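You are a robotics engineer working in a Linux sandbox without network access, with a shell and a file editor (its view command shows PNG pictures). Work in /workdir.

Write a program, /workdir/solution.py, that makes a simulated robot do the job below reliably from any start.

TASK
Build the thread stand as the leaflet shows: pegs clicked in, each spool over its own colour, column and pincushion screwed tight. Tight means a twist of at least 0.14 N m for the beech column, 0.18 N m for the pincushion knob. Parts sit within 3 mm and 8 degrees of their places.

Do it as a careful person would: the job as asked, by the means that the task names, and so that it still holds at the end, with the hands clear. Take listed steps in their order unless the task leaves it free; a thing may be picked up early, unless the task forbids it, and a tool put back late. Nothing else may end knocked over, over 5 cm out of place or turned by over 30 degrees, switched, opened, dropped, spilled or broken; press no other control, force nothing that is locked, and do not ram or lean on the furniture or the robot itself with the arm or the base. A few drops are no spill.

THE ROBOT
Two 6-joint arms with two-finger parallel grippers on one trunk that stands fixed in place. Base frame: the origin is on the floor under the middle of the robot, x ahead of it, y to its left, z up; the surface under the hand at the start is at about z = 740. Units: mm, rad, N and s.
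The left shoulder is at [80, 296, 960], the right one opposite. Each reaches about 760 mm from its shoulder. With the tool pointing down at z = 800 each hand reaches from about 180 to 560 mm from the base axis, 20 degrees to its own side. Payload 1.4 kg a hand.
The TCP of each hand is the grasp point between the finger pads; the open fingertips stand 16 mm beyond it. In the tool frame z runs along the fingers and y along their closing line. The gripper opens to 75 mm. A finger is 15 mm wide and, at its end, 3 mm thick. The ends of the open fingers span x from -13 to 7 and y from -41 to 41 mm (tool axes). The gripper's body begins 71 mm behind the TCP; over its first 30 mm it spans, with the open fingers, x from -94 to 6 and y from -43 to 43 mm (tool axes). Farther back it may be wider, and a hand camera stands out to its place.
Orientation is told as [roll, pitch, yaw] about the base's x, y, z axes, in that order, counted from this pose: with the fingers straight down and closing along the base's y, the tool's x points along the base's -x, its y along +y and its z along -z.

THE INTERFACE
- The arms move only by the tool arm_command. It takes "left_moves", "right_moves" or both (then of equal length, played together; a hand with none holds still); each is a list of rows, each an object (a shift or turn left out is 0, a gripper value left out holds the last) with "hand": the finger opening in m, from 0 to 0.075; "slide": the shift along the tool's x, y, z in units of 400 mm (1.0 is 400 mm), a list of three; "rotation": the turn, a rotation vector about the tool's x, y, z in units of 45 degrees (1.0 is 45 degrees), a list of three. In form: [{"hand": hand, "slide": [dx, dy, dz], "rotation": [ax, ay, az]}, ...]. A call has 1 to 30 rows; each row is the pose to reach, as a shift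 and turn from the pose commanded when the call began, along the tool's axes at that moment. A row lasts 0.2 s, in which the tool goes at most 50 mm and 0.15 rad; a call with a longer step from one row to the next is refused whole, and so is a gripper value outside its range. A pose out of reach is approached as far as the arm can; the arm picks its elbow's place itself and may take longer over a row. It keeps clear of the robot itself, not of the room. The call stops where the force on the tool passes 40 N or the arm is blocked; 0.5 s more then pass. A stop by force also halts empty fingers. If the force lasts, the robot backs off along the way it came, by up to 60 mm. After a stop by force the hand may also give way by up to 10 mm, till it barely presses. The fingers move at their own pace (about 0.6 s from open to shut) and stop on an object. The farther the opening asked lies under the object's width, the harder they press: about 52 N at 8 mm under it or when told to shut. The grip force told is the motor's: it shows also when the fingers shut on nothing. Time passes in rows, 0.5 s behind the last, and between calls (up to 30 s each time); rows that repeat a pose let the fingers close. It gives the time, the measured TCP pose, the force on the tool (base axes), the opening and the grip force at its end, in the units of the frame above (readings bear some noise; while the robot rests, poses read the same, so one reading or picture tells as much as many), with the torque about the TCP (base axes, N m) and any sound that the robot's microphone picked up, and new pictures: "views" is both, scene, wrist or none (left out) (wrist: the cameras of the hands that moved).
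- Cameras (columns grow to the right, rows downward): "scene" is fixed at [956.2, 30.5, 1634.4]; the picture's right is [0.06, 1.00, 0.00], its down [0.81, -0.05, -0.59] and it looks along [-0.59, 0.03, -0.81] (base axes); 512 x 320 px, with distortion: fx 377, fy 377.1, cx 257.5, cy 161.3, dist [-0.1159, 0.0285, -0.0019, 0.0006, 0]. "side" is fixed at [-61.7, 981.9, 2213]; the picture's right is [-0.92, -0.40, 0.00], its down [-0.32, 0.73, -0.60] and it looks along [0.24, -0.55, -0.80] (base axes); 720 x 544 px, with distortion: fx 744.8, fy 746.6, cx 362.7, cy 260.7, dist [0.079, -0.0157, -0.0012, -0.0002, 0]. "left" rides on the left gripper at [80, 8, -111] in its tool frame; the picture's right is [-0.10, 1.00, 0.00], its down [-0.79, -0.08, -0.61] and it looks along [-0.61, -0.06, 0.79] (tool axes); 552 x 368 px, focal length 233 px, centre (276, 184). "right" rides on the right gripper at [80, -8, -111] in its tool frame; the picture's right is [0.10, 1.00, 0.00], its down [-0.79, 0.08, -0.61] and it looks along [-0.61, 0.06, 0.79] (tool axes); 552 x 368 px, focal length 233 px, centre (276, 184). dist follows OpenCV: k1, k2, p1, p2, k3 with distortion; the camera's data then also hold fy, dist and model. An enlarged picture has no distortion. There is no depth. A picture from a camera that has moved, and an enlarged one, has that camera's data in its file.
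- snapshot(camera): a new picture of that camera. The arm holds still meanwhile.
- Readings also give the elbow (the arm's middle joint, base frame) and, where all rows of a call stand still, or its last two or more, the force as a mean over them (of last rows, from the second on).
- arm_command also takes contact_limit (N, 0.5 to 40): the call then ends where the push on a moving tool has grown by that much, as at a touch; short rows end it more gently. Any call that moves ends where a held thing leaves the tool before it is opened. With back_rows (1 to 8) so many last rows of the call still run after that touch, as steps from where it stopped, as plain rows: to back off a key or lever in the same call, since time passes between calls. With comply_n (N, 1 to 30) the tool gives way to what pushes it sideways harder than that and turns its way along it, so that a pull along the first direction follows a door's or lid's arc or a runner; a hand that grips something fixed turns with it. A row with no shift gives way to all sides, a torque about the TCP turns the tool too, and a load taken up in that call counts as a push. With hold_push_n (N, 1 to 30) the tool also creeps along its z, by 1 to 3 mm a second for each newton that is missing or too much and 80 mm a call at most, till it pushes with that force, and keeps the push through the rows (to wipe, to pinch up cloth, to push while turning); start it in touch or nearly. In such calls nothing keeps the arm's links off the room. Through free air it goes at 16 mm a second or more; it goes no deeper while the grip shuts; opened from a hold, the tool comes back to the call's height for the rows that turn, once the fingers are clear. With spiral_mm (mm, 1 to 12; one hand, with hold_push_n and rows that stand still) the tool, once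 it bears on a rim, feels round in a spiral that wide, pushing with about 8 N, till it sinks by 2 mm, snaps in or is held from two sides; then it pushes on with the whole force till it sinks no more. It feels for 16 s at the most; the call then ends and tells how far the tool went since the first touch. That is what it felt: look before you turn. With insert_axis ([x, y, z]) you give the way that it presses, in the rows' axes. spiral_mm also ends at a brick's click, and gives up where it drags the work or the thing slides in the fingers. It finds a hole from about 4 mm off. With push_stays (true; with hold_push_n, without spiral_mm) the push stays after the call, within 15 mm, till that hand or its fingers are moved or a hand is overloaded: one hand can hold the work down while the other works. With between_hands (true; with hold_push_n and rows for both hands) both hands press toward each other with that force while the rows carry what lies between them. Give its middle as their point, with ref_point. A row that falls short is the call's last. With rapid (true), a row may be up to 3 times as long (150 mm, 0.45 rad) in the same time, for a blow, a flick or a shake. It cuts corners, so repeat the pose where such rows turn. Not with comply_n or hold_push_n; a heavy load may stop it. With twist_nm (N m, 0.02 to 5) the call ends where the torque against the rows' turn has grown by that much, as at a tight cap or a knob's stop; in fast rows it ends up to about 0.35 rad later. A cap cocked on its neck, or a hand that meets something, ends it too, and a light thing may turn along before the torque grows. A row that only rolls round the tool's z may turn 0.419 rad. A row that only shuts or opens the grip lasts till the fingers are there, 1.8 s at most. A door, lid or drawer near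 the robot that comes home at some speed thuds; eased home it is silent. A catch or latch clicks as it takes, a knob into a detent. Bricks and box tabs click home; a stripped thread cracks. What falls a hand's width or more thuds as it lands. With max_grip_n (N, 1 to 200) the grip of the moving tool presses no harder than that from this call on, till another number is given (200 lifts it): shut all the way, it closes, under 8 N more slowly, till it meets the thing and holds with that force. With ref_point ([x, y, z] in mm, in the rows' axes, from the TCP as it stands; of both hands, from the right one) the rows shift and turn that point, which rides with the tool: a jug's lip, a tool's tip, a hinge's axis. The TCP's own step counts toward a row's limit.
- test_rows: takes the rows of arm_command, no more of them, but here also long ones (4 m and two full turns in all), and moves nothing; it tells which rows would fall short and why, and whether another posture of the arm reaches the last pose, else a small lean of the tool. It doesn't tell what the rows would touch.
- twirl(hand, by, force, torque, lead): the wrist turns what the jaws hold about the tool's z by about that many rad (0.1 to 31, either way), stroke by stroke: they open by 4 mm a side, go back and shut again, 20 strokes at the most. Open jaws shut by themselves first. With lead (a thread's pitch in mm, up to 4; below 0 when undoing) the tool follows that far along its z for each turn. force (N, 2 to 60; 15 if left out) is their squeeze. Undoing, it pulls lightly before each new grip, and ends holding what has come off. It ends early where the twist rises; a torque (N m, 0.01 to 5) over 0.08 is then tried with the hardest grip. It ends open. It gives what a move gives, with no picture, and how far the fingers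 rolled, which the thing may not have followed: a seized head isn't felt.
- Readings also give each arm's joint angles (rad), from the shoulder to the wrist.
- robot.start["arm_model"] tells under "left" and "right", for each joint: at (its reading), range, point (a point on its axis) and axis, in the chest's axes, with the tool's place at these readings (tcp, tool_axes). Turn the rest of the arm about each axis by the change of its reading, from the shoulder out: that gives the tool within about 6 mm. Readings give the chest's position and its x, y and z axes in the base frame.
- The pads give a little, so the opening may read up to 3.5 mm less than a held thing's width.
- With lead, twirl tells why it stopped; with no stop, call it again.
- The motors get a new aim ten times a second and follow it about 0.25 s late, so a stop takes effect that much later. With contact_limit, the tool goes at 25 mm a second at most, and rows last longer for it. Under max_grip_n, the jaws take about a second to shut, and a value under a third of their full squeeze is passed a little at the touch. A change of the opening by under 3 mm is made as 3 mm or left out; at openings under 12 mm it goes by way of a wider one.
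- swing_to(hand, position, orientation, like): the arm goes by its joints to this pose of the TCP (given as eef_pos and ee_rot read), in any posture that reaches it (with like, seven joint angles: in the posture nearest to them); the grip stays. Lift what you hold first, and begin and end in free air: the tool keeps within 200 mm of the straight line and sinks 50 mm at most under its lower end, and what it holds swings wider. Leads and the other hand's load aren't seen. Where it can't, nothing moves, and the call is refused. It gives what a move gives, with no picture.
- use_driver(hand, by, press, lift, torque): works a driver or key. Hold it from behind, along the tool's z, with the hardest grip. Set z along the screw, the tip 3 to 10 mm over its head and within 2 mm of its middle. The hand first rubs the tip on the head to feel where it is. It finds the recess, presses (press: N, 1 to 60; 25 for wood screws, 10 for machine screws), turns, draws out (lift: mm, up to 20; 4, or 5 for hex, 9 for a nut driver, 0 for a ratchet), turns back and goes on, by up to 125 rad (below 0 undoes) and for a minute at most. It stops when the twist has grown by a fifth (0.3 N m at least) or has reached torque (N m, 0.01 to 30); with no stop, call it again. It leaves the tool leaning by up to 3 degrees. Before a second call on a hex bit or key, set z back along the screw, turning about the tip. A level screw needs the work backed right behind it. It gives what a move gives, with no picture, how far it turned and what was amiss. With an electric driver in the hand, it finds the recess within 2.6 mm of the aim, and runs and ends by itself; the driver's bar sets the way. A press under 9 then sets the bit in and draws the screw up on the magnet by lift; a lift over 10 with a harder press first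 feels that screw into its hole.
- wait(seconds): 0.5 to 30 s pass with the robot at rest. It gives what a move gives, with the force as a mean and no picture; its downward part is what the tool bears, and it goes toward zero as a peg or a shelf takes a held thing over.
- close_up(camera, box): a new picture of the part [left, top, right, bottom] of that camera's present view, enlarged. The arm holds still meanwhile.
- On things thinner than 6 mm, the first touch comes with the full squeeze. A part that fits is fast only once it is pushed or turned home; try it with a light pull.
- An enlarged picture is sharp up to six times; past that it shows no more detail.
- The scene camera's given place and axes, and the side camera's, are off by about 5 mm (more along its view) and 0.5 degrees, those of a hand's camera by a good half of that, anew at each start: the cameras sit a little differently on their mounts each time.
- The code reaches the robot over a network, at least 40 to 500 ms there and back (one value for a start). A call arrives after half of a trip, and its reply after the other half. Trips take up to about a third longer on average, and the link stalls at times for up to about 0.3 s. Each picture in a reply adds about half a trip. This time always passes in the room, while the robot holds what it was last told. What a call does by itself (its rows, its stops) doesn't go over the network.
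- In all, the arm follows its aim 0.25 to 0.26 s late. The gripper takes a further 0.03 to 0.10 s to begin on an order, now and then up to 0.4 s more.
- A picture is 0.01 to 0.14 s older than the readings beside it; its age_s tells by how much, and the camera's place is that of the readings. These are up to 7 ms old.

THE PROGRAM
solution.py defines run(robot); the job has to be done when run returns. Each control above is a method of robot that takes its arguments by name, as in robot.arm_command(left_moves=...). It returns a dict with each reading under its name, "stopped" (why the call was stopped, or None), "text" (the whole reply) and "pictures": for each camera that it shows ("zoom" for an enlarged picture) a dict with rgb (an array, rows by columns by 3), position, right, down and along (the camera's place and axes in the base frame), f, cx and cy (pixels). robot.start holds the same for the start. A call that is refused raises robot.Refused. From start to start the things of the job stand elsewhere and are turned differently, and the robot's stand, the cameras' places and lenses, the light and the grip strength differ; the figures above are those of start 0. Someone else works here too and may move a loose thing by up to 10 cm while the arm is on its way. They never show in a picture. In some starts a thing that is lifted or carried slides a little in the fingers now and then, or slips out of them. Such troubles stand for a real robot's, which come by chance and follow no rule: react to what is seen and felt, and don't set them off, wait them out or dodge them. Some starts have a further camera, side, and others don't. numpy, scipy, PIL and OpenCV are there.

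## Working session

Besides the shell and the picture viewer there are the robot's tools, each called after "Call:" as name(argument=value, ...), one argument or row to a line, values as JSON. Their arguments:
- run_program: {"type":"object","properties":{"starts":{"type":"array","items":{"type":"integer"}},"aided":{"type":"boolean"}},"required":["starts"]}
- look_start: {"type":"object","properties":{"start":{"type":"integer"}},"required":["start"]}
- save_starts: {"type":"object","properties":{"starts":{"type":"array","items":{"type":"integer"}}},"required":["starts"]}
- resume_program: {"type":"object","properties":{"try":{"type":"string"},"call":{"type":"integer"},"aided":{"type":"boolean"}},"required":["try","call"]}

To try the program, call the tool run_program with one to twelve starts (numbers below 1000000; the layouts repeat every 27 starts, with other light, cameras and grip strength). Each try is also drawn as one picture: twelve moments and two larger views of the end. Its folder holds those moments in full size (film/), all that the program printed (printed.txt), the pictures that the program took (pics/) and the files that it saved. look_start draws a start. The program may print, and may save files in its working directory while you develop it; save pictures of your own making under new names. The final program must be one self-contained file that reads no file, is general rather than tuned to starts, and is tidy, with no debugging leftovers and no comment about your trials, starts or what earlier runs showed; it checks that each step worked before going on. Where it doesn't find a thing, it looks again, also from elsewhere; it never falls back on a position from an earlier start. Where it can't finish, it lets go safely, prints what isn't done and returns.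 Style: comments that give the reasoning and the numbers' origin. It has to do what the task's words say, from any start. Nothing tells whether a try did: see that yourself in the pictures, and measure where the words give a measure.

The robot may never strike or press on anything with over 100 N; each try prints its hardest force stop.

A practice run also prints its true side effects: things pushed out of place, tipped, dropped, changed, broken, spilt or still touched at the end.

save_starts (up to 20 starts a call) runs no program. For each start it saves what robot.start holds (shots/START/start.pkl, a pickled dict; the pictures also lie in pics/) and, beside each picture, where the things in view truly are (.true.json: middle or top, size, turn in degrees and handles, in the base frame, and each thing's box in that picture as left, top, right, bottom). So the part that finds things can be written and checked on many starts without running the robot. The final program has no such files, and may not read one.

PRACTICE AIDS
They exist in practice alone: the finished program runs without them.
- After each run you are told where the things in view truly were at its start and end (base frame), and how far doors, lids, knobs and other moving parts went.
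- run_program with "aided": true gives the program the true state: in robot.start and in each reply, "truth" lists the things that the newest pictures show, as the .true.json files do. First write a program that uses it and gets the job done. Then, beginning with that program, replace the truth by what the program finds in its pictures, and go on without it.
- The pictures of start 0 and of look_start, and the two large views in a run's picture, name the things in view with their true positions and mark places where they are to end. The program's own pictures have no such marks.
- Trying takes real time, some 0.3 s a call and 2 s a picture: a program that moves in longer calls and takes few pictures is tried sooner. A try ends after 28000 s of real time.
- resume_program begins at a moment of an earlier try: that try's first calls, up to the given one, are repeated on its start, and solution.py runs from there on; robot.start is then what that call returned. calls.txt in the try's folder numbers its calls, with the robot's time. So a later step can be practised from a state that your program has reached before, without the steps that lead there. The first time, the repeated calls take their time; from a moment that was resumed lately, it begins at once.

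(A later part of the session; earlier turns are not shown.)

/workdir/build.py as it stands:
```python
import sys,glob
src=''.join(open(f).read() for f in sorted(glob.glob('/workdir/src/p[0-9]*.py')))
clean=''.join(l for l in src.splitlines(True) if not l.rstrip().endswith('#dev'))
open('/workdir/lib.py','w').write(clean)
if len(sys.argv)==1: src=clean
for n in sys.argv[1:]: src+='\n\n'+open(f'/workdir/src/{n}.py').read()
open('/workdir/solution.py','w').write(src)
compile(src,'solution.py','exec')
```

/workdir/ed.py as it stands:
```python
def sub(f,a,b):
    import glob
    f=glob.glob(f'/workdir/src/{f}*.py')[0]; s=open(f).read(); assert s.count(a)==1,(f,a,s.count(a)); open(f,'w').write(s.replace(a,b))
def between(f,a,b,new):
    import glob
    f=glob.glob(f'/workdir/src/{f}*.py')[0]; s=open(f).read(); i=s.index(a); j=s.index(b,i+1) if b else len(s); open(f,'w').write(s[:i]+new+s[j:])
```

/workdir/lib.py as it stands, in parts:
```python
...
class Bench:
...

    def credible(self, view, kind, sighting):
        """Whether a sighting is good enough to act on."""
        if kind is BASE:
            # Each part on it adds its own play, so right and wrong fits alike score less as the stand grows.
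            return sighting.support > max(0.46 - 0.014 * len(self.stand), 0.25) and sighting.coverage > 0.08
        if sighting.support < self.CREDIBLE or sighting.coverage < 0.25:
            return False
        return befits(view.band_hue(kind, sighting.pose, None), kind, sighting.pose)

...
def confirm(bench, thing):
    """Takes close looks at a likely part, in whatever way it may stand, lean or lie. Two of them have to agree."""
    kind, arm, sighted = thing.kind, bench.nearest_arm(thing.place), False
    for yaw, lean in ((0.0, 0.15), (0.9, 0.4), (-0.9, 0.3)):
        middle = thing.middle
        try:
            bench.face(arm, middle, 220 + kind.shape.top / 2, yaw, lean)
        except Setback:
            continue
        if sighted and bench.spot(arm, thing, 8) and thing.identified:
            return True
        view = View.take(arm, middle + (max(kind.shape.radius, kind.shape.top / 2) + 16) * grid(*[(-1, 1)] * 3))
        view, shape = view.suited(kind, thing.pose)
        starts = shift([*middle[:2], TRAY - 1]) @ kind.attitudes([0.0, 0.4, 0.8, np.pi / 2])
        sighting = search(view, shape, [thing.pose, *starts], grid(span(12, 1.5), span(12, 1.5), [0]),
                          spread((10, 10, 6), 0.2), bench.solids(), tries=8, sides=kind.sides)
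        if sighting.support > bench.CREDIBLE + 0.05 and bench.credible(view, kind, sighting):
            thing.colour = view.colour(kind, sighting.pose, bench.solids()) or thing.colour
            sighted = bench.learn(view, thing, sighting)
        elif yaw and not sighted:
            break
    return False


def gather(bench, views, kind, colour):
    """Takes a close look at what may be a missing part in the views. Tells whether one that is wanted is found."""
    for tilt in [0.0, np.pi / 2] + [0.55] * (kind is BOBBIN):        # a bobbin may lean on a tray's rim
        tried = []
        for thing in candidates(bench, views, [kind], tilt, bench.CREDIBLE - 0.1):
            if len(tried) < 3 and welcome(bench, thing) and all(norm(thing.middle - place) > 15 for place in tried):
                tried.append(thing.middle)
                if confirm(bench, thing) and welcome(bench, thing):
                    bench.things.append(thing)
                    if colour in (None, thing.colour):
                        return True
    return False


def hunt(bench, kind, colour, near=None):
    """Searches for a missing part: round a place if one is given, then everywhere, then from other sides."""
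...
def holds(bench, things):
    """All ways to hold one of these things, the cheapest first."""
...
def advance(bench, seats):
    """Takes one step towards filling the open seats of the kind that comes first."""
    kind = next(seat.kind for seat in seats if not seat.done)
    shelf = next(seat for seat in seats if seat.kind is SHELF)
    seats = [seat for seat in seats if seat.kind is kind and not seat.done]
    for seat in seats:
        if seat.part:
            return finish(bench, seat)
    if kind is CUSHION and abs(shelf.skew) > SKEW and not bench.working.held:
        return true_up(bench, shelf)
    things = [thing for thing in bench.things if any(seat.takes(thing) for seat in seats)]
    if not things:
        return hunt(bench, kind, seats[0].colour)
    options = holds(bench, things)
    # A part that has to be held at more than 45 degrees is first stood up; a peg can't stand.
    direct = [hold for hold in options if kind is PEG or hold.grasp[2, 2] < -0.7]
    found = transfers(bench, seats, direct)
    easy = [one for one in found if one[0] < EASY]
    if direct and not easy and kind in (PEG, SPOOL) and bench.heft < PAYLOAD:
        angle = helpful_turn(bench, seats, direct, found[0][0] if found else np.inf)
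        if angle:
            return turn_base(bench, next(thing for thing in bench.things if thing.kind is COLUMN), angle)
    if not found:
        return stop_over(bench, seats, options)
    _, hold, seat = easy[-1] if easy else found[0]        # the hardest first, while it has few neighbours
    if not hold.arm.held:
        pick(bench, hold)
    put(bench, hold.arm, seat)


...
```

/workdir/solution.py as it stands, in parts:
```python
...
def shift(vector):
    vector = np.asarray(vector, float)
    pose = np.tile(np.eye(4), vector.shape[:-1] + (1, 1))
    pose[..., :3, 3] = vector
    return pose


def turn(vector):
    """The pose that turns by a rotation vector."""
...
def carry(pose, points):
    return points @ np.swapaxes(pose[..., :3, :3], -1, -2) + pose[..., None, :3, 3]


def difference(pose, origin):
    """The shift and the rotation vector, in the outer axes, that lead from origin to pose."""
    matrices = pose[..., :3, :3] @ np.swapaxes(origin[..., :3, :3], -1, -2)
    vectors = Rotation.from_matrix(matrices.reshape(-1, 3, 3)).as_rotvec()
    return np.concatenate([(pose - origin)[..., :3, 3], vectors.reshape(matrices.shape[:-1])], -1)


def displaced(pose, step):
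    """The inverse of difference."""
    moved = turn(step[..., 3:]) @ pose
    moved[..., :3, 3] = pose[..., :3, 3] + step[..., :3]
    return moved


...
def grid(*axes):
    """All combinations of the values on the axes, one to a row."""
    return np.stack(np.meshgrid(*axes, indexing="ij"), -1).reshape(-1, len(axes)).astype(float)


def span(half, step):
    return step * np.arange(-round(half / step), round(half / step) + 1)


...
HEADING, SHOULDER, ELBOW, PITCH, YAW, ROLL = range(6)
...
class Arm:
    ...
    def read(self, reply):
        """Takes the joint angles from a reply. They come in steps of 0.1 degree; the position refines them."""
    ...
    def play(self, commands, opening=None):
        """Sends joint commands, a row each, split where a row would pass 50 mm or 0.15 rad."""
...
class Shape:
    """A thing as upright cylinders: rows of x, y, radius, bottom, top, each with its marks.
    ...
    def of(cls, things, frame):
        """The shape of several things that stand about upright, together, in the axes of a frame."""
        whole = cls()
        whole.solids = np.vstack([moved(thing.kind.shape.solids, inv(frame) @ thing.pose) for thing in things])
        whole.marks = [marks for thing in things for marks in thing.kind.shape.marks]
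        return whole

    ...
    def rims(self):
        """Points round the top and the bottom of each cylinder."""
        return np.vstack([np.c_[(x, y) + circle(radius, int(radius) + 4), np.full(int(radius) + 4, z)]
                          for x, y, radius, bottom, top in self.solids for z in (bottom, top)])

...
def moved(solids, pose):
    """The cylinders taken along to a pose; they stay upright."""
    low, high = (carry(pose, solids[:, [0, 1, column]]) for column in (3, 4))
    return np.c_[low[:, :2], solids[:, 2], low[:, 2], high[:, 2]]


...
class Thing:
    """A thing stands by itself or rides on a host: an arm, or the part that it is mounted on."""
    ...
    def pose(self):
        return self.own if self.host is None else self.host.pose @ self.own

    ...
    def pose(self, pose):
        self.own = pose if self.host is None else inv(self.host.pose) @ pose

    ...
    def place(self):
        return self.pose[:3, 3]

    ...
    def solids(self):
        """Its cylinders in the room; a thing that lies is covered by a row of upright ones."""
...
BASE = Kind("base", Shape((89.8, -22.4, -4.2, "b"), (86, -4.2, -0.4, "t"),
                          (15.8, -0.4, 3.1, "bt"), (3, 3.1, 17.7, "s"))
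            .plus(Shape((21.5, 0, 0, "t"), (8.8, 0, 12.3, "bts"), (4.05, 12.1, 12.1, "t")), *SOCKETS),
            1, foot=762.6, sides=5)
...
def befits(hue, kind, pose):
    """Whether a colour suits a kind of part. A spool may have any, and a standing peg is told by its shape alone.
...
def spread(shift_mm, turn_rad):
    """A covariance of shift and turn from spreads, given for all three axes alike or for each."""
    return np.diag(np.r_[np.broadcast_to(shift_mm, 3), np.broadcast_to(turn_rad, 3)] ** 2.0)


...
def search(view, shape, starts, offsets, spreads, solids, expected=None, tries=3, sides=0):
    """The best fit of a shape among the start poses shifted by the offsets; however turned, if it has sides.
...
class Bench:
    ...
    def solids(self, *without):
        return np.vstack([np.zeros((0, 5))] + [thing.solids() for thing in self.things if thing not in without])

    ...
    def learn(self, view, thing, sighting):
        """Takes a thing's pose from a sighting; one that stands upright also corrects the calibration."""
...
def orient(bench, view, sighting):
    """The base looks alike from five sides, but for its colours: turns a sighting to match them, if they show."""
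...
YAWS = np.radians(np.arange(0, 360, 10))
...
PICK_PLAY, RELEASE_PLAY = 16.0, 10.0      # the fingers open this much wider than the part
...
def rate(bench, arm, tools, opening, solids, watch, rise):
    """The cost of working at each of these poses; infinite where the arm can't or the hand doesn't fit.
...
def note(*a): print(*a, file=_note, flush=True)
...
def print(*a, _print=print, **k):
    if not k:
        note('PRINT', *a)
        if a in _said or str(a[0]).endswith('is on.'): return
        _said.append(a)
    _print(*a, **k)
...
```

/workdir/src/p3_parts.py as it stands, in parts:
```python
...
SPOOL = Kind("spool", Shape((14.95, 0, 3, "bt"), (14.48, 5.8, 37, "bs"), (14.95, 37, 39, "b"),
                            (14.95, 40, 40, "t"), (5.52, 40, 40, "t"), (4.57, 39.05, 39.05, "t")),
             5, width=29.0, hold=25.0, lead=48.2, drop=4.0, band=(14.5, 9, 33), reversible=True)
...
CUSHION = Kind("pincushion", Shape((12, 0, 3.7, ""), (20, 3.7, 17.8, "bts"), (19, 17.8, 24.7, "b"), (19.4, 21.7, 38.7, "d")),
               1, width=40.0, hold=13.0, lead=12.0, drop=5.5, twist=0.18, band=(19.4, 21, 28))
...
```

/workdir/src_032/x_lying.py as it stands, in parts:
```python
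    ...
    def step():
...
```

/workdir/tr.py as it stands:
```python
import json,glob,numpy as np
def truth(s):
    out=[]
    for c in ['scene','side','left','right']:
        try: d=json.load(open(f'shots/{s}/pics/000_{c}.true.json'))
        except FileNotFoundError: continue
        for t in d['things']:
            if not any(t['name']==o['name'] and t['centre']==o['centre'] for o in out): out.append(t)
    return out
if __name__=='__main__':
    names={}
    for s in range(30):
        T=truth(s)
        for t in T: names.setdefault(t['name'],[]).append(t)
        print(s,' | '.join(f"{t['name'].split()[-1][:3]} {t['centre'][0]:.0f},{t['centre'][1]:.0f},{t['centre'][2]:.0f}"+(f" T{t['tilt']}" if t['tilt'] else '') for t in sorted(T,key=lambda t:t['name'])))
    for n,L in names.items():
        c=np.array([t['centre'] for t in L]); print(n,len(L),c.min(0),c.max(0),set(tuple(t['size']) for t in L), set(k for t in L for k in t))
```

View /workdir/v/m.png

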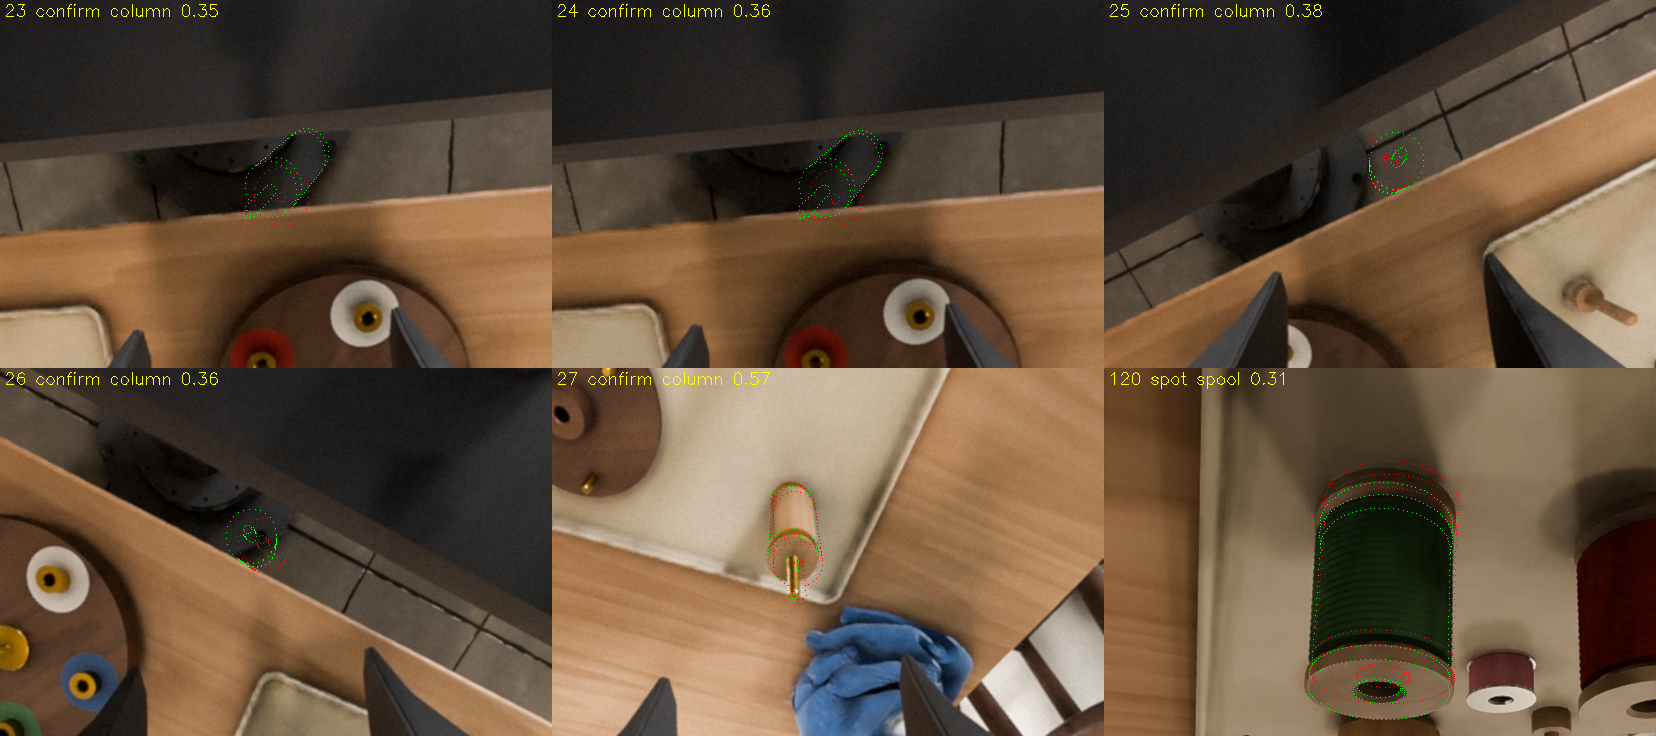

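```bash
cd /workdir && cat > e.py <<'EOF'
from ed import *
sub('p5', '''    def credible(self, view, kind, sighting):
''', '''    def bar(self, kind):
        """Pale flanges on a tray, and velvet in the hand's shadow, score less; but little else looks like them."""
        return self.CREDIBLE - 0.06 * (kind in (SPOOL, CUSHION))

    def credible(self, view, kind, sighting):
''')
sub('p5', 'if sighting.support < self.CREDIBLE or sighting.coverage < 0.25:', 'if sighting.support < self.bar(kind) or sighting.coverage < 0.25:')
sub('p6', 'sighting.support > bench.CREDIBLE + 0.05 and', 'sighting.support > bench.bar(kind) + 0.05 and')
sub('p6', 'tilt, bench.CREDIBLE - 0.1)', 'tilt, bench.bar(kind) - 0.1)')
sub('p9', '''    if not things:
        return hunt(bench, kind, seats[0].colour)
    options = holds(bench, things)
''', '''    options = holds(bench, things)
    if not options:                                      # what no hand can take may only have looked like the part
        bench.things = [thing for thing in bench.things if thing not in things]
        return hunt(bench, kind, seats[0].colour)
''')
EOF
python3 e.py && python3 build.py dev && (python3 mock.py 1 2 2>&1 | tail -12 & python3 mock.py 12 15 2>&1 | tail -12; wait); grep -B22 -A3 "screwed" runs/032_start66/notes.txt | grep "piece\|screwed" | cut -c1-140 | tail -14;  grep -B12 -A3 "screwed" runs/032_start62/notes.txt | grep "piece\|screwed" | cut -c1-140 | head -12
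```

```text
1 t=1101 calls 358 cpu 19 n17 coL30 (0.5) [L20:140] peR40 (1.0) peL20 (0.3) peL20 (0.3) peL0 (0.1) peL0 (0.1) spR30 (1.2) spR30 (0.8) spL20 (0.6) spR20 (0.3) spR20 (0.2) shL20 (0.3) boR40 (2.6) boR30 (2.5) boR20 (1.9) piR30 (0.6) [L30:140] <The thread stand is built.>
2 t=983 calls 313 cpu 19 n17 coL30 (0.5) [L30:100] peR40 (1.0) peL30 (0.7) peL20 (0.4) peL20 (0.3) peL10 (0.2) spL40 (1.0) spR40 (1.0) spR30 (0.6) spR20 (0.3) spR20 (0.2) shL30 (0.6) boL30 (2.5) boR30 (2.3) boR20 (1.9) piR30 (0.5) [R40:110] <The thread stand is built.>
12 t=1142 calls 375 cpu 22 n17 coL10 (0.1) [L0:171] peL0 (0.1) peL0 (0.1) peL0 (0.0) peL0 (0.0) peL0 (0.0) spR10 (0.1) spR10 (0.1) spR0 (0.0) spR0 (0.0) spR0 (0.0) shL10 (0.1) boR10 (1.7) boR0 (1.5) boR-20 (2.1) piR10 (0.1) [R0:171] <The thread stand is built.>
15 t=1172 calls 376 cpu 20 n17 coL30 (0.5) [L10:171] peL-10 (0.4) peL10 (0.1) peL0 (0.1) peL0 (0.1) peL0 (0.0) spR30 (1.2) spL30 (0.5) spR20 (0.3) [L10:171] TURN51 spR40 (1.0) spR50 REST spR20 (0.2) shL20 (0.3) boR40 (2.6) boR30 (2.2) boR30 (2.2) piR30 (0.6) [L10:171] <The thread stand is built.>
   piece [-1.1 -0.2  0.1] [-0.1 -0.   0.6] z 821.5 F [ 6.5 -8.8  5.7] Mz 0.13 w 25.6 lag [ -5  -3  29 -50 -15 -29]
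   piece [-1.   0.1 -0.2] [-0.3  0.1  1. ] z 821.2 F [ 3.4 -5.9  4.4] Mz 0.16 w 25.6 lag [ -8  -4  31 -40 -23 -32]
   piece [-0.7  0.  -0.3] [-0.3  0.2  0.5] z 821.1 F [ 5.2 -6.5  4. ] Mz 0.17 w 25.6 lag [ -8  -4  32 -24 -45 -25]
   piece [-1.3 -0.9 -0.7] [0.2 0.5 0.7] z 820.6 F [-6.   5.7  7.2] Mz 0.14 w 25.6 lag [ -5  54   3   0  30 -29]
   piece [-2.1 -0.5 -0.6] [0.3 0.7 0.6] z 820.7 F [-8.1  8.2  6.7] Mz 0.12 w 25.6 lag [ -5  51   7 -16  37 -27]
   piece [-1.7  0.4  0. ] [0.  0.2 0.8] z 821.4 F [ 6.  -7.8  5.1] Mz 0.10 w 25.6 lag [ -6  -2  27 -58  18 -30]
   piece [-1.4  0.8  0. ] [-0.   0.2  0.8] z 821.3 F [ 4.  -5.9  5.2] Mz 0.15 w 25.6 lag [ -7  -2  27 -53 -13 -29]
   piece [-1.1  1.1  0.2] [-0.1  0.2  0.7] z 821.6 F [ 5.3 -8.3  4.4] Mz 0.18 w 25.6 lag [ -8  -1  28 -43 -24 -28]
   piece [-0.5  1.3 -0.2] [-0.2  0.3  1.2] z 821.2 F [ 2.8 -4.4  3.6] Mz 0.19 w 25.6 lag [-10  -4  32 -29 -43 -32]
   piece [-2.1 -0.8 -0.6] [-0.1  0.6  0.5] z 820.6 F [-5.7  5.3  6.7] Mz 0.11 w 25.6 lag [ -6  57  -2   2  53 -25]
   piece [-2.2  0.2 -0.2] [0.  0.8 1.7] z 821.0 F [-6.1  5.2  6.1] Mz 0.23 w 25.6 lag [-10  59  -5 -10  41 -42]
   piece [-2.5  2.7  0.2] [0.  0.4 3.3] z 821.4 F [ 6.4 -7.8  4.5] Mz 0.47 w 25.6 lag [-14   1  20 -61  22 -65]
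   piece [-1.   3.9 -0.2] [0.3 0.6 2.7] z 821.0 F [ 6.4 -7.6  4.4] Mz 0.37 w 25.6 lag [-17  -7  33 -65 -28 -52]
   screwed 26.0 0.22 False
   piece [-3.1  0.7 -0.1] [0.7 1.1 0.8] z 820.7 F [-12.1  -7.4   7. ] Mz 0.14 w 25.5 lag [ 13  73   8  23 -27 -33]
   piece [ 0.1 -0.3  0.1] [-0.1 -0.1  0.7] z 820.7 F [12.6  3.9  6.3] Mz 0.15 w 25.5 lag [ 10  16  42  -3 -29 -30]
   piece [-0.7 -0.7  0.2] [-0.2  0.2  0.7] z 820.8 F [10.9  3.1  7. ] Mz 0.16 w 25.5 lag [ 10  15  45  -1 -24 -31]
   piece [-1.2 -0.6 -0. ] [-0.   0.3  0.6] z 820.6 F [-8.3 -5.   8.6] Mz 0.17 w 25.5 lag [ 11  73   9  46 -20 -27]
   piece [-2.5 -0.4 -0.2] [0.  0.6 0.3] z 820.4 F [-11.9  -7.5   6.8] Mz 0.15 w 25.5 lag [ 10  73   8  35 -16 -22]
   piece [-3.3  0.4 -0.3] [0.4 1.1 1.5] z 820.3 F [-12.7  -7.3   6.8] Mz 0.28 w 25.5 lag [ 12  74   5  27 -25 -45]
   piece [-0.1  1.3 -0.1] [-0.3 -0.3  3.1] z 820.5 F [12.4  3.2  6.8] Mz 0.43 w 25.5 lag [  6  10  53 -16 -33 -69]
   piece [ 2.1  2.4 -0.7] [ 0.1 -0.7  2.7] z 819.9 F [12.2  4.3  6.3] Mz 0.43 w 25.5 lag [  8  12  45  14 -33 -61]
   screwed 25.86577951455597 0.28 False
   piece [-0.3  0.4 -0.1] [-0.1  0.4  0.4] z 885.4 F [-7.1 -5.6  6.5] Mz 0.17 w 38.5 lag [ 10  73  12  44 -19 -20]
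   piece [-1.1  0.6 -0.2] [0.4 0.6 0.6] z 885.4 F [-12.6  -8.5   4.5] Mz 0.15 w 38.5 lag [ 12  78   1  42 -21 -24]
   piece [-0.2 -0.9  0.2] [-0.1 -0.2  0.4] z 885.3 F [6.5 0.5 4.1] Mz 0.15 w 38.5 lag [ 11  14  29  16 -23 -23]
```

```bash
cd /workdir && python3 build.py && cp -r src src_033 && wc solution.py && grep -n "#dev\|note(\|seen(\|spy\|mischief\|truth\|open(\|pickle\|played(" solution.py; echo ---; grep -n -i "trial\|earlier\|\bruns\?\b\|\bstarts\?\b" solution.py | grep '#\|"""' ; echo ---; awk 'length>130' solution.py | cut -c1-200; echo ---; python3 -m pyflakes solution.py 2>&1 | head; python3 - <<'EOF'
import ast,re
s=open('/workdir/solution.py').read(); t=ast.parse(s)
names=[n.name for n in ast.walk(t) if isinstance(n,(ast.FunctionDef,ast.ClassDef))]
for n in ast.walk(t):
    if isinstance(n,ast.Name) and isinstance(n.ctx,ast.Store): names.append(n.id)
    if isinstance(n,ast.Attribute) and isinstance(n.ctx,ast.Store): names.append(n.attr)
print('unused:',[n for n in set(names) if len(re.findall(r'\b%s\b'%n,s))<2 and not n.startswith('__')])
for f in ast.walk(t):
    if isinstance(f,ast.FunctionDef):
        st={n.id for n in ast.walk(f) if isinstance(n,ast.Name) and isinstance(n.ctx,ast.Store)}|{a.arg for a in f.args.args}
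        ld={n.id for n in ast.walk(f) if isinstance(n,ast.Name) and isinstance(n.ctx,ast.Load)}
        if st-ld-{'_','self','cls'}: print(f.name, st-ld-{'_','self','cls'})
EOF
```

```text
  2277  15132 116805 solution.py
---
102:# The lengths and limits are those of robot.start["arm_model"], put in closed form so that thousands
238:    # The readings are the motors'. Against the hand camera's picture, a motor runs ahead of its link by
341:        """Makes the command known again, at the start or after a stop, without moving the hand."""
380:        """The commands that make the joints follow a path, and the way each joint's last run went."""
487:    """Shares of a way for count rows, with a gentle start and end."""
961:        """How well the picture's edges run along a shape's outline (up to 0.5), for each shift of its pose."""
1005:    """The best fit of a shape among the start poses shifted by the offsets; however turned, if it has sides.
1342:        # The next move starts from this very posture, so this sighting counts for more than the filter's
---
            sizes = np.outer(np.r_[np.ones(12), np.linspace(0.95, 0.55, 6)], self.LAG + wiggle * self.HAND / 1000 / self.STIFFNESS)
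    tiles = grid(*(np.arange(low, high, cells * step) for low, high in WORK_AREA), [kind.foot if tilt_of(attitudes[0]) < 0.1 else TRAY - 1])
                modes = np.array([np.r_[min(aside, 3) * across, 0, 0, 0], np.r_[0.3 * closing, 0, 0, 0], np.r_[2 * along, 0, 0, 0],
                                  grid(span(slide, 1), span(aside, 1)) @ (along, across), modes.T @ modes, solids, tries=min(slide, 8))
    cost = rate(bench, arm, shift(kind.drop * Z) @ tools, kind.width + RELEASE_PLAY, bench.solids(arm.held), watch, kind.lead + 15)
---
python3.13: No module named pyflakes
unused: []
edges {'eye'}
```

```bash
cd /workdir && for f in src/p*.py; do grep -v "#dev" $f | awk -v f=$f 'length>120 {print substr(f,5,2) "|" $0}'; done
```

```text
p2|        """The mount's pose. Over the elbow's last 0.65 rad to stretched, it seems to move by up to 15 mm and a degree."""
p2|        self.play(self.q + np.outer(self.lags[0, SHOULDER] + step * np.minimum(np.arange(7) / 4, 1), np.eye(6)[SHOULDER]))
p2|            sizes = np.outer(np.r_[np.ones(12), np.linspace(0.95, 0.55, 6)], self.LAG + wiggle * self.HAND / 1000 / self.STIFFNESS)
p3|HUES = {"red": (0.97, -0.27), "yellow": (0.22, -1.05), "green": (-0.3, -0.41), "blue": (-0.36, 0.3), "white": (0.02, -0.03)}
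p3|CUSHION = Kind("pincushion", Shape((12, 0, 3.7, ""), (20, 3.7, 17.8, "bts"), (19, 17.8, 24.7, "b"), (19.4, 21.7, 38.7, "d")),
p3|    CORNERS = np.array([(4.85, 7.15, -10.3), (5, 2.57, 14.85), (4.25, 0.05, 15.05), (-6.2, 0, 14.85), (-20.65, 0, -1.45)])
p3|    pieces = [piece * (1, side, 1) for side in (1, -1) for piece in (finger[finger[:, 2] > -21], finger[finger[:, 2] < -19])]
p4|        view.image = cv2.GaussianBlur(cv2.resize(self.image, None, fx=scale, fy=scale, interpolation=cv2.INTER_AREA), (0, 0), 0.7)
p4|        offsets = steps[2:-2] + np.clip(0.5 * (before - after) / np.minimum(before - 2 * peak + after, -1e-9), -0.5, 0.5)
p4|    tiles = grid(*(np.arange(low, high, cells * step) for low, high in WORK_AREA), [kind.foot if tilt_of(attitudes[0]) < 0.1 else TRAY - 1])
p5|        room = np.min([cloud[..., 2] - floor, cloud[..., 0] - self.CHEST, (cloud[..., ::2] - self.LEDGE).max(-1)], (0, -1))
p5|        bends = np.interp(range(40), (7, 12, 27, 32), np.insert(np.clip(ends[:, ELBOW] - STRAIGHT, 0.18, 0.5), 1, (0.5, 0.5)))
p5|            way = np.vstack([np.linspace(ends[0], tops[0], 8), np.linspace(*tops, 24), np.linspace(tops[1], ends[1], 8)])
p5|        ends = (shape.solids[:, 3].min() - (0 if thing.upright else around), shape.top + (0 if thing.upright else around))
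p5|                      spread((radius / 2, radius / 2, radius / 4), (tilt, tilt, radius / 400)), self.solids(*self.stand), pose)
p5|        sighting = search(view, Shape.of(group, part.pose), [home], grid(span(3, 1), span(3, 1), np.arange(0, high + 1, 1.5)),
p5|                modes = np.array([np.r_[min(aside, 3) * across, 0, 0, 0], np.r_[0.3 * closing, 0, 0, 0], np.r_[2 * along, 0, 0, 0],
p5|                                  grid(span(slide, 1), span(aside, 1)) @ (along, across), modes.T @ modes, solids, tries=min(slide, 8))
p5|            pose = displaced(pose, noise[:, 2:5] @ np.linalg.solve(noise[2:5, 2:5] + doubt, difference(level, pose)[2:5]))
p6|            if bench.credible(view, BASE, sighting) and orient(bench, view, sighting) and bench.learn(view, base, sighting):
p6|    for x, y in ((430, 90), (590, 90), (590, 290), (590, 490), (430, 490), (430, 290), (280, 90), (280, 290), (280, 490)):
p6|                if sighting.quality > least and befits(hue, kind, sighting.pose) and sighting.pose[0, 3] < bench.leaflet + 80:
p6|                    found.append((sighting.quality, Thing(kind, sighting.pose, view.colour(kind, sighting.pose, solids))))
p7|        hidden = np.array([blocked(watch, eye, solids + (0, 0, 2.5, 0, 0)).mean() for eye in (tools @ arm.lens)[:, :3, 3]])
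p7|    cost = rate(bench, arm, tools, kind.width + PICK_PLAY, bench.solids(thing), rims[::4], kind.reach) + slant_cost(tools)
p7|    cost = rate(bench, arm, shift(kind.drop * Z) @ tools, kind.width + RELEASE_PLAY, bench.solids(arm.held), watch, kind.lead + 15)
p7|    middles, lowest = poses[:, :3, 3] + kind.shape.top / 2 * poses[:, :3, 2], carry(poses, kind.shape.rims())[..., 2].min(1)
p7|    able = abs(poses[:, 2, 2]) < 0.2 if lying else errors < 0.77 * np.arctan(2 * kind.shape.solids[0, 2] / kind.shape.top)
p7|        cost[able] = rate(bench, arm, tools[able], kind.width + RELEASE_PLAY, bench.solids(part), place[None] + 5 * Z, 30)
p7|    return tools, rate(bench, arm, tools, kind.width + RELEASE_PLAY, bench.solids(part), part.place[None] + 200 * Z, kind.reach)
p7|            ways.append((cost.min() + lean_cost(lean) + 0.3 * (arm is not bench.working), arm, lean, YAWS[cost.argmin()]))
p9|    places = [place for place, size in bench.vacant if size > radius - 6 and gap(place[None] + 5 * Z, solids) > radius + 10]
p9|        ready = ready and persist(bench, lambda: advance(bench, seats), lambda: sum(seat.done for seat in seats) >= count)
```

```bash
cd /workdir && cp solution.py /tmp/before.py && cat > e.py <<'EOF'
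from ed import *
import glob
def wrap(p, key, at):
    """break the line holding key just before `at`, aligned with the innermost open bracket"""
    f = glob.glob(f'src/{p}_*.py')[0]; L = open(f).read().split('\n')
    i = [k for k, l in enumerate(L) if key in l and len(l) > 120]; assert len(i) == 1, (key, i); i = i[0]; l = L[i]
    c = l.rindex(at); st = []
    for k, ch in enumerate(l[:c]):
        if ch in '([{': st.append(k)
        if ch in ')]}' and st: st.pop()
    ind = st[-1] + 1 if st else len(l) - len(l.lstrip())
    L[i:i+1] = [l[:c].rstrip(), ' ' * ind + l[c:]]; open(f, 'w').write('\n'.join(L))
sub('p2', '''"""The mount's pose. Over the elbow's last 0.65 rad to stretched, it seems to move by up to 15 mm and a degree."""''', '''"""Over the elbow's last 0.65 rad to stretched, the mount seems to move by up to 15 mm and a degree."""''')
wrap('p2', 'self.play(self.q + np.outer(self.lags', 'np.eye(6)[SHOULDER]')
wrap('p2', 'sizes = np.outer', 'self.LAG + wiggle')
wrap('p3', 'HUES = {', '"blue"')
wrap('p3', 'CUSHION = Kind', '(19, 17.8')
wrap('p3', 'CORNERS = np', '(-6.2, 0')
wrap('p3', 'pieces = [piece', 'for piece in')
wrap('p4', 'view.image = cv2.GaussianBlur(cv2.resize', '(0, 0), 0.7')
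wrap('p4', 'offsets = steps[2:-2]', '-0.5, 0.5)')
wrap('p4', 'tiles = grid(*', '[kind.foot')
wrap('p5', 'room = np.min([', '(cloud[..., ::2]')
wrap('p5', 'bends = np.interp', 'np.insert')
wrap('p5', 'way = np.vstack([', 'np.linspace(tops[1]')
wrap('p5', 'ends = (shape.solids', 'shape.top +')
wrap('p5', 'spread((radius / 2', 'self.solids(*self.stand)')
wrap('p5', 'sighting = search(view, Shape.of(group', 'grid(span(3')
sub('p5', '''np.r_[0.3 * closing, 0, 0, 0], np.r_[2 * along, 0, 0, 0],
                                  np.r_[0, 0, 0, 0.1 * along], 0.02''', '''np.r_[0.3 * closing, 0, 0, 0],
                                  np.r_[2 * along, 0, 0, 0], np.r_[0, 0, 0, 0.1 * along],
                                  0.02''')
wrap('p5', 'grid(span(slide, 1)', 'modes.T @ modes')
wrap('p5', 'pose = displaced(pose, noise', 'difference(level')
sub('p6', '''            if bench.credible(view, BASE, sighting) and orient(bench, view, sighting) and bench.learn(view, base, sighting):
''', '''            if (bench.credible(view, BASE, sighting) and orient(bench, view, sighting)
                    and bench.learn(view, base, sighting)):
''')
wrap('p6', 'for x, y in ((430', '(280, 90)')
sub('p6', '''                if sighting.quality > least and befits(hue, kind, sighting.pose) and sighting.pose[0, 3] < bench.leaflet + 80:
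''', '''                if (sighting.quality > least and befits(hue, kind, sighting.pose)
                        and sighting.pose[0, 3] < bench.leaflet + 80):
''')
wrap('p6', 'found.append((sighting.quality', 'Thing(kind')
wrap('p7', 'hidden = np.array([', 'for eye in')
wrap('p7', 'kind.width + PICK_PLAY, bench.solids(thing)', 'rims[::4]')
wrap('p7', 'shift(kind.drop * Z) @ tools, kind.width', 'watch, kind.lead')
wrap('p7', 'middles, lowest =', 'kind.shape.rims()') if False else None
sub('p7', '''    middles, lowest = poses[:, :3, 3] + kind.shape.top / 2 * poses[:, :3, 2], carry(poses, kind.shape.rims())[..., 2].min(1)
''', '''    middles = poses[:, :3, 3] + kind.shape.top / 2 * poses[:, :3, 2]
    lowest = carry(poses, kind.shape.rims())[..., 2].min(1)
''')
sub('p7', '''    able = abs(poses[:, 2, 2]) < 0.2 if lying else errors < 0.77 * np.arctan(2 * kind.shape.solids[0, 2] / kind.shape.top)
''', '''    tipping = np.arctan(2 * kind.shape.solids[0, 2] / kind.shape.top)
    able = abs(poses[:, 2, 2]) < 0.2 if lying else errors < 0.77 * tipping
''')
wrap('p7', 'cost[able] = rate(bench', 'place[None] + 5')
wrap('p7', 'return tools, rate(bench', 'part.place[None]')
wrap('p7', 'ways.append((cost.min() + lean_cost', 'arm, lean, YAWS')
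wrap('p9', 'places = [place for', 'if size >')
wrap('p9', 'ready = ready and persist', 'lambda: sum(')
sub('p1', '''    moved = turn(step[..., 3:]) @ pose
    moved[..., :3, 3] = pose[..., :3, 3] + step[..., :3]
    return moved
''', '''    result = turn(step[..., 3:]) @ pose
    result[..., :3, 3] = pose[..., :3, 3] + step[..., :3]
    return result
''')
EOF
python3 e.py && python3 build.py && awk 'length>120' solution.py; python3 - <<'EOF'
import ast,difflib
a,b=(ast.unparse(ast.parse(open(p).read())).split('\n') for p in ('/tmp/before.py','/workdir/solution.py'))
print('\n'.join(l[:150] for l in difflib.unified_diff(a,b,n=0,lineterm='') if l[0] in '+-'))
EOF
head -12 mock.py | cut -c1-140; python3 mock.py 17 | cut -c1-300; python3 build.py; rm -rf src_033; cp -r src src_033; cp solution.py solution_033.py; grep -c "#dev\|note(" solution.py
```

```text
--- 
+++ 
-    moved = turn(step[..., 3:]) @ pose
-    moved[..., :3, 3] = pose[..., :3, 3] + step[..., :3]
-    return moved
+    result = turn(step[..., 3:]) @ pose
+    result[..., :3, 3] = pose[..., :3, 3] + step[..., :3]
+    return result
-        """The mount's pose. Over the elbow's last 0.65 rad to stretched, it seems to move by up to 15 mm and a degree."""
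+        """Over the elbow's last 0.65 rad to stretched, the mount seems to move by up to 15 mm and a degree."""
-    middles, lowest = (poses[:, :3, 3] + kind.shape.top / 2 * poses[:, :3, 2], carry(poses, kind.shape.rims())[..., 2].min(1))
+    middles = poses[:, :3, 3] + kind.shape.top / 2 * poses[:, :3, 2]
+    lowest = carry(poses, kind.shape.rims())[..., 2].min(1)
-    able = abs(poses[:, 2, 2]) < 0.2 if lying else errors < 0.77 * np.arctan(2 * kind.shape.solids[0, 2] / kind.shape.top)
+    tipping = np.arctan(2 * kind.shape.solids[0, 2] / kind.shape.top)
+    able = abs(poses[:, 2, 2]) < 0.2 if lying else errors < 0.77 * tipping
import sys,pickle,time,os
os.environ['OMP_NUM_THREADS']=os.environ['OPENBLAS_NUM_THREADS']='1'
import lib
from lib import *
from tr import truth
np.set_printoptions(linewidth=200,suppress=True,precision=1)
V='-v' in sys.argv
class Robot:
    class Refused(Exception): pass
    def __init__(s,n):
        s.start=pickle.load(open(f'shots/{n}/start.pkl','rb')); s.t=0; s.n=0; s.w={'left':75,'right':75}; s.mz=.15; s.text=''; s.worst=99
    def bind(s,b):
17 t=1136 calls 373 cpu 28 n17 coL20 (0.2) [L10:171] peL20 (0.3) peL20 (0.3) peL0 (0.1) peL10 (0.1) peL0 (0.1) spR0 (0.0) spR0 (0.1) spR0 (0.0) spR0 (0.0) spR0 (0.0) shL20 (0.3) boR0 (1.5) boR0 (1.5) boR80 REST boR0 (1.5) piR0 (0.0) [R0:171] <The thread stand is built.>
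0
```

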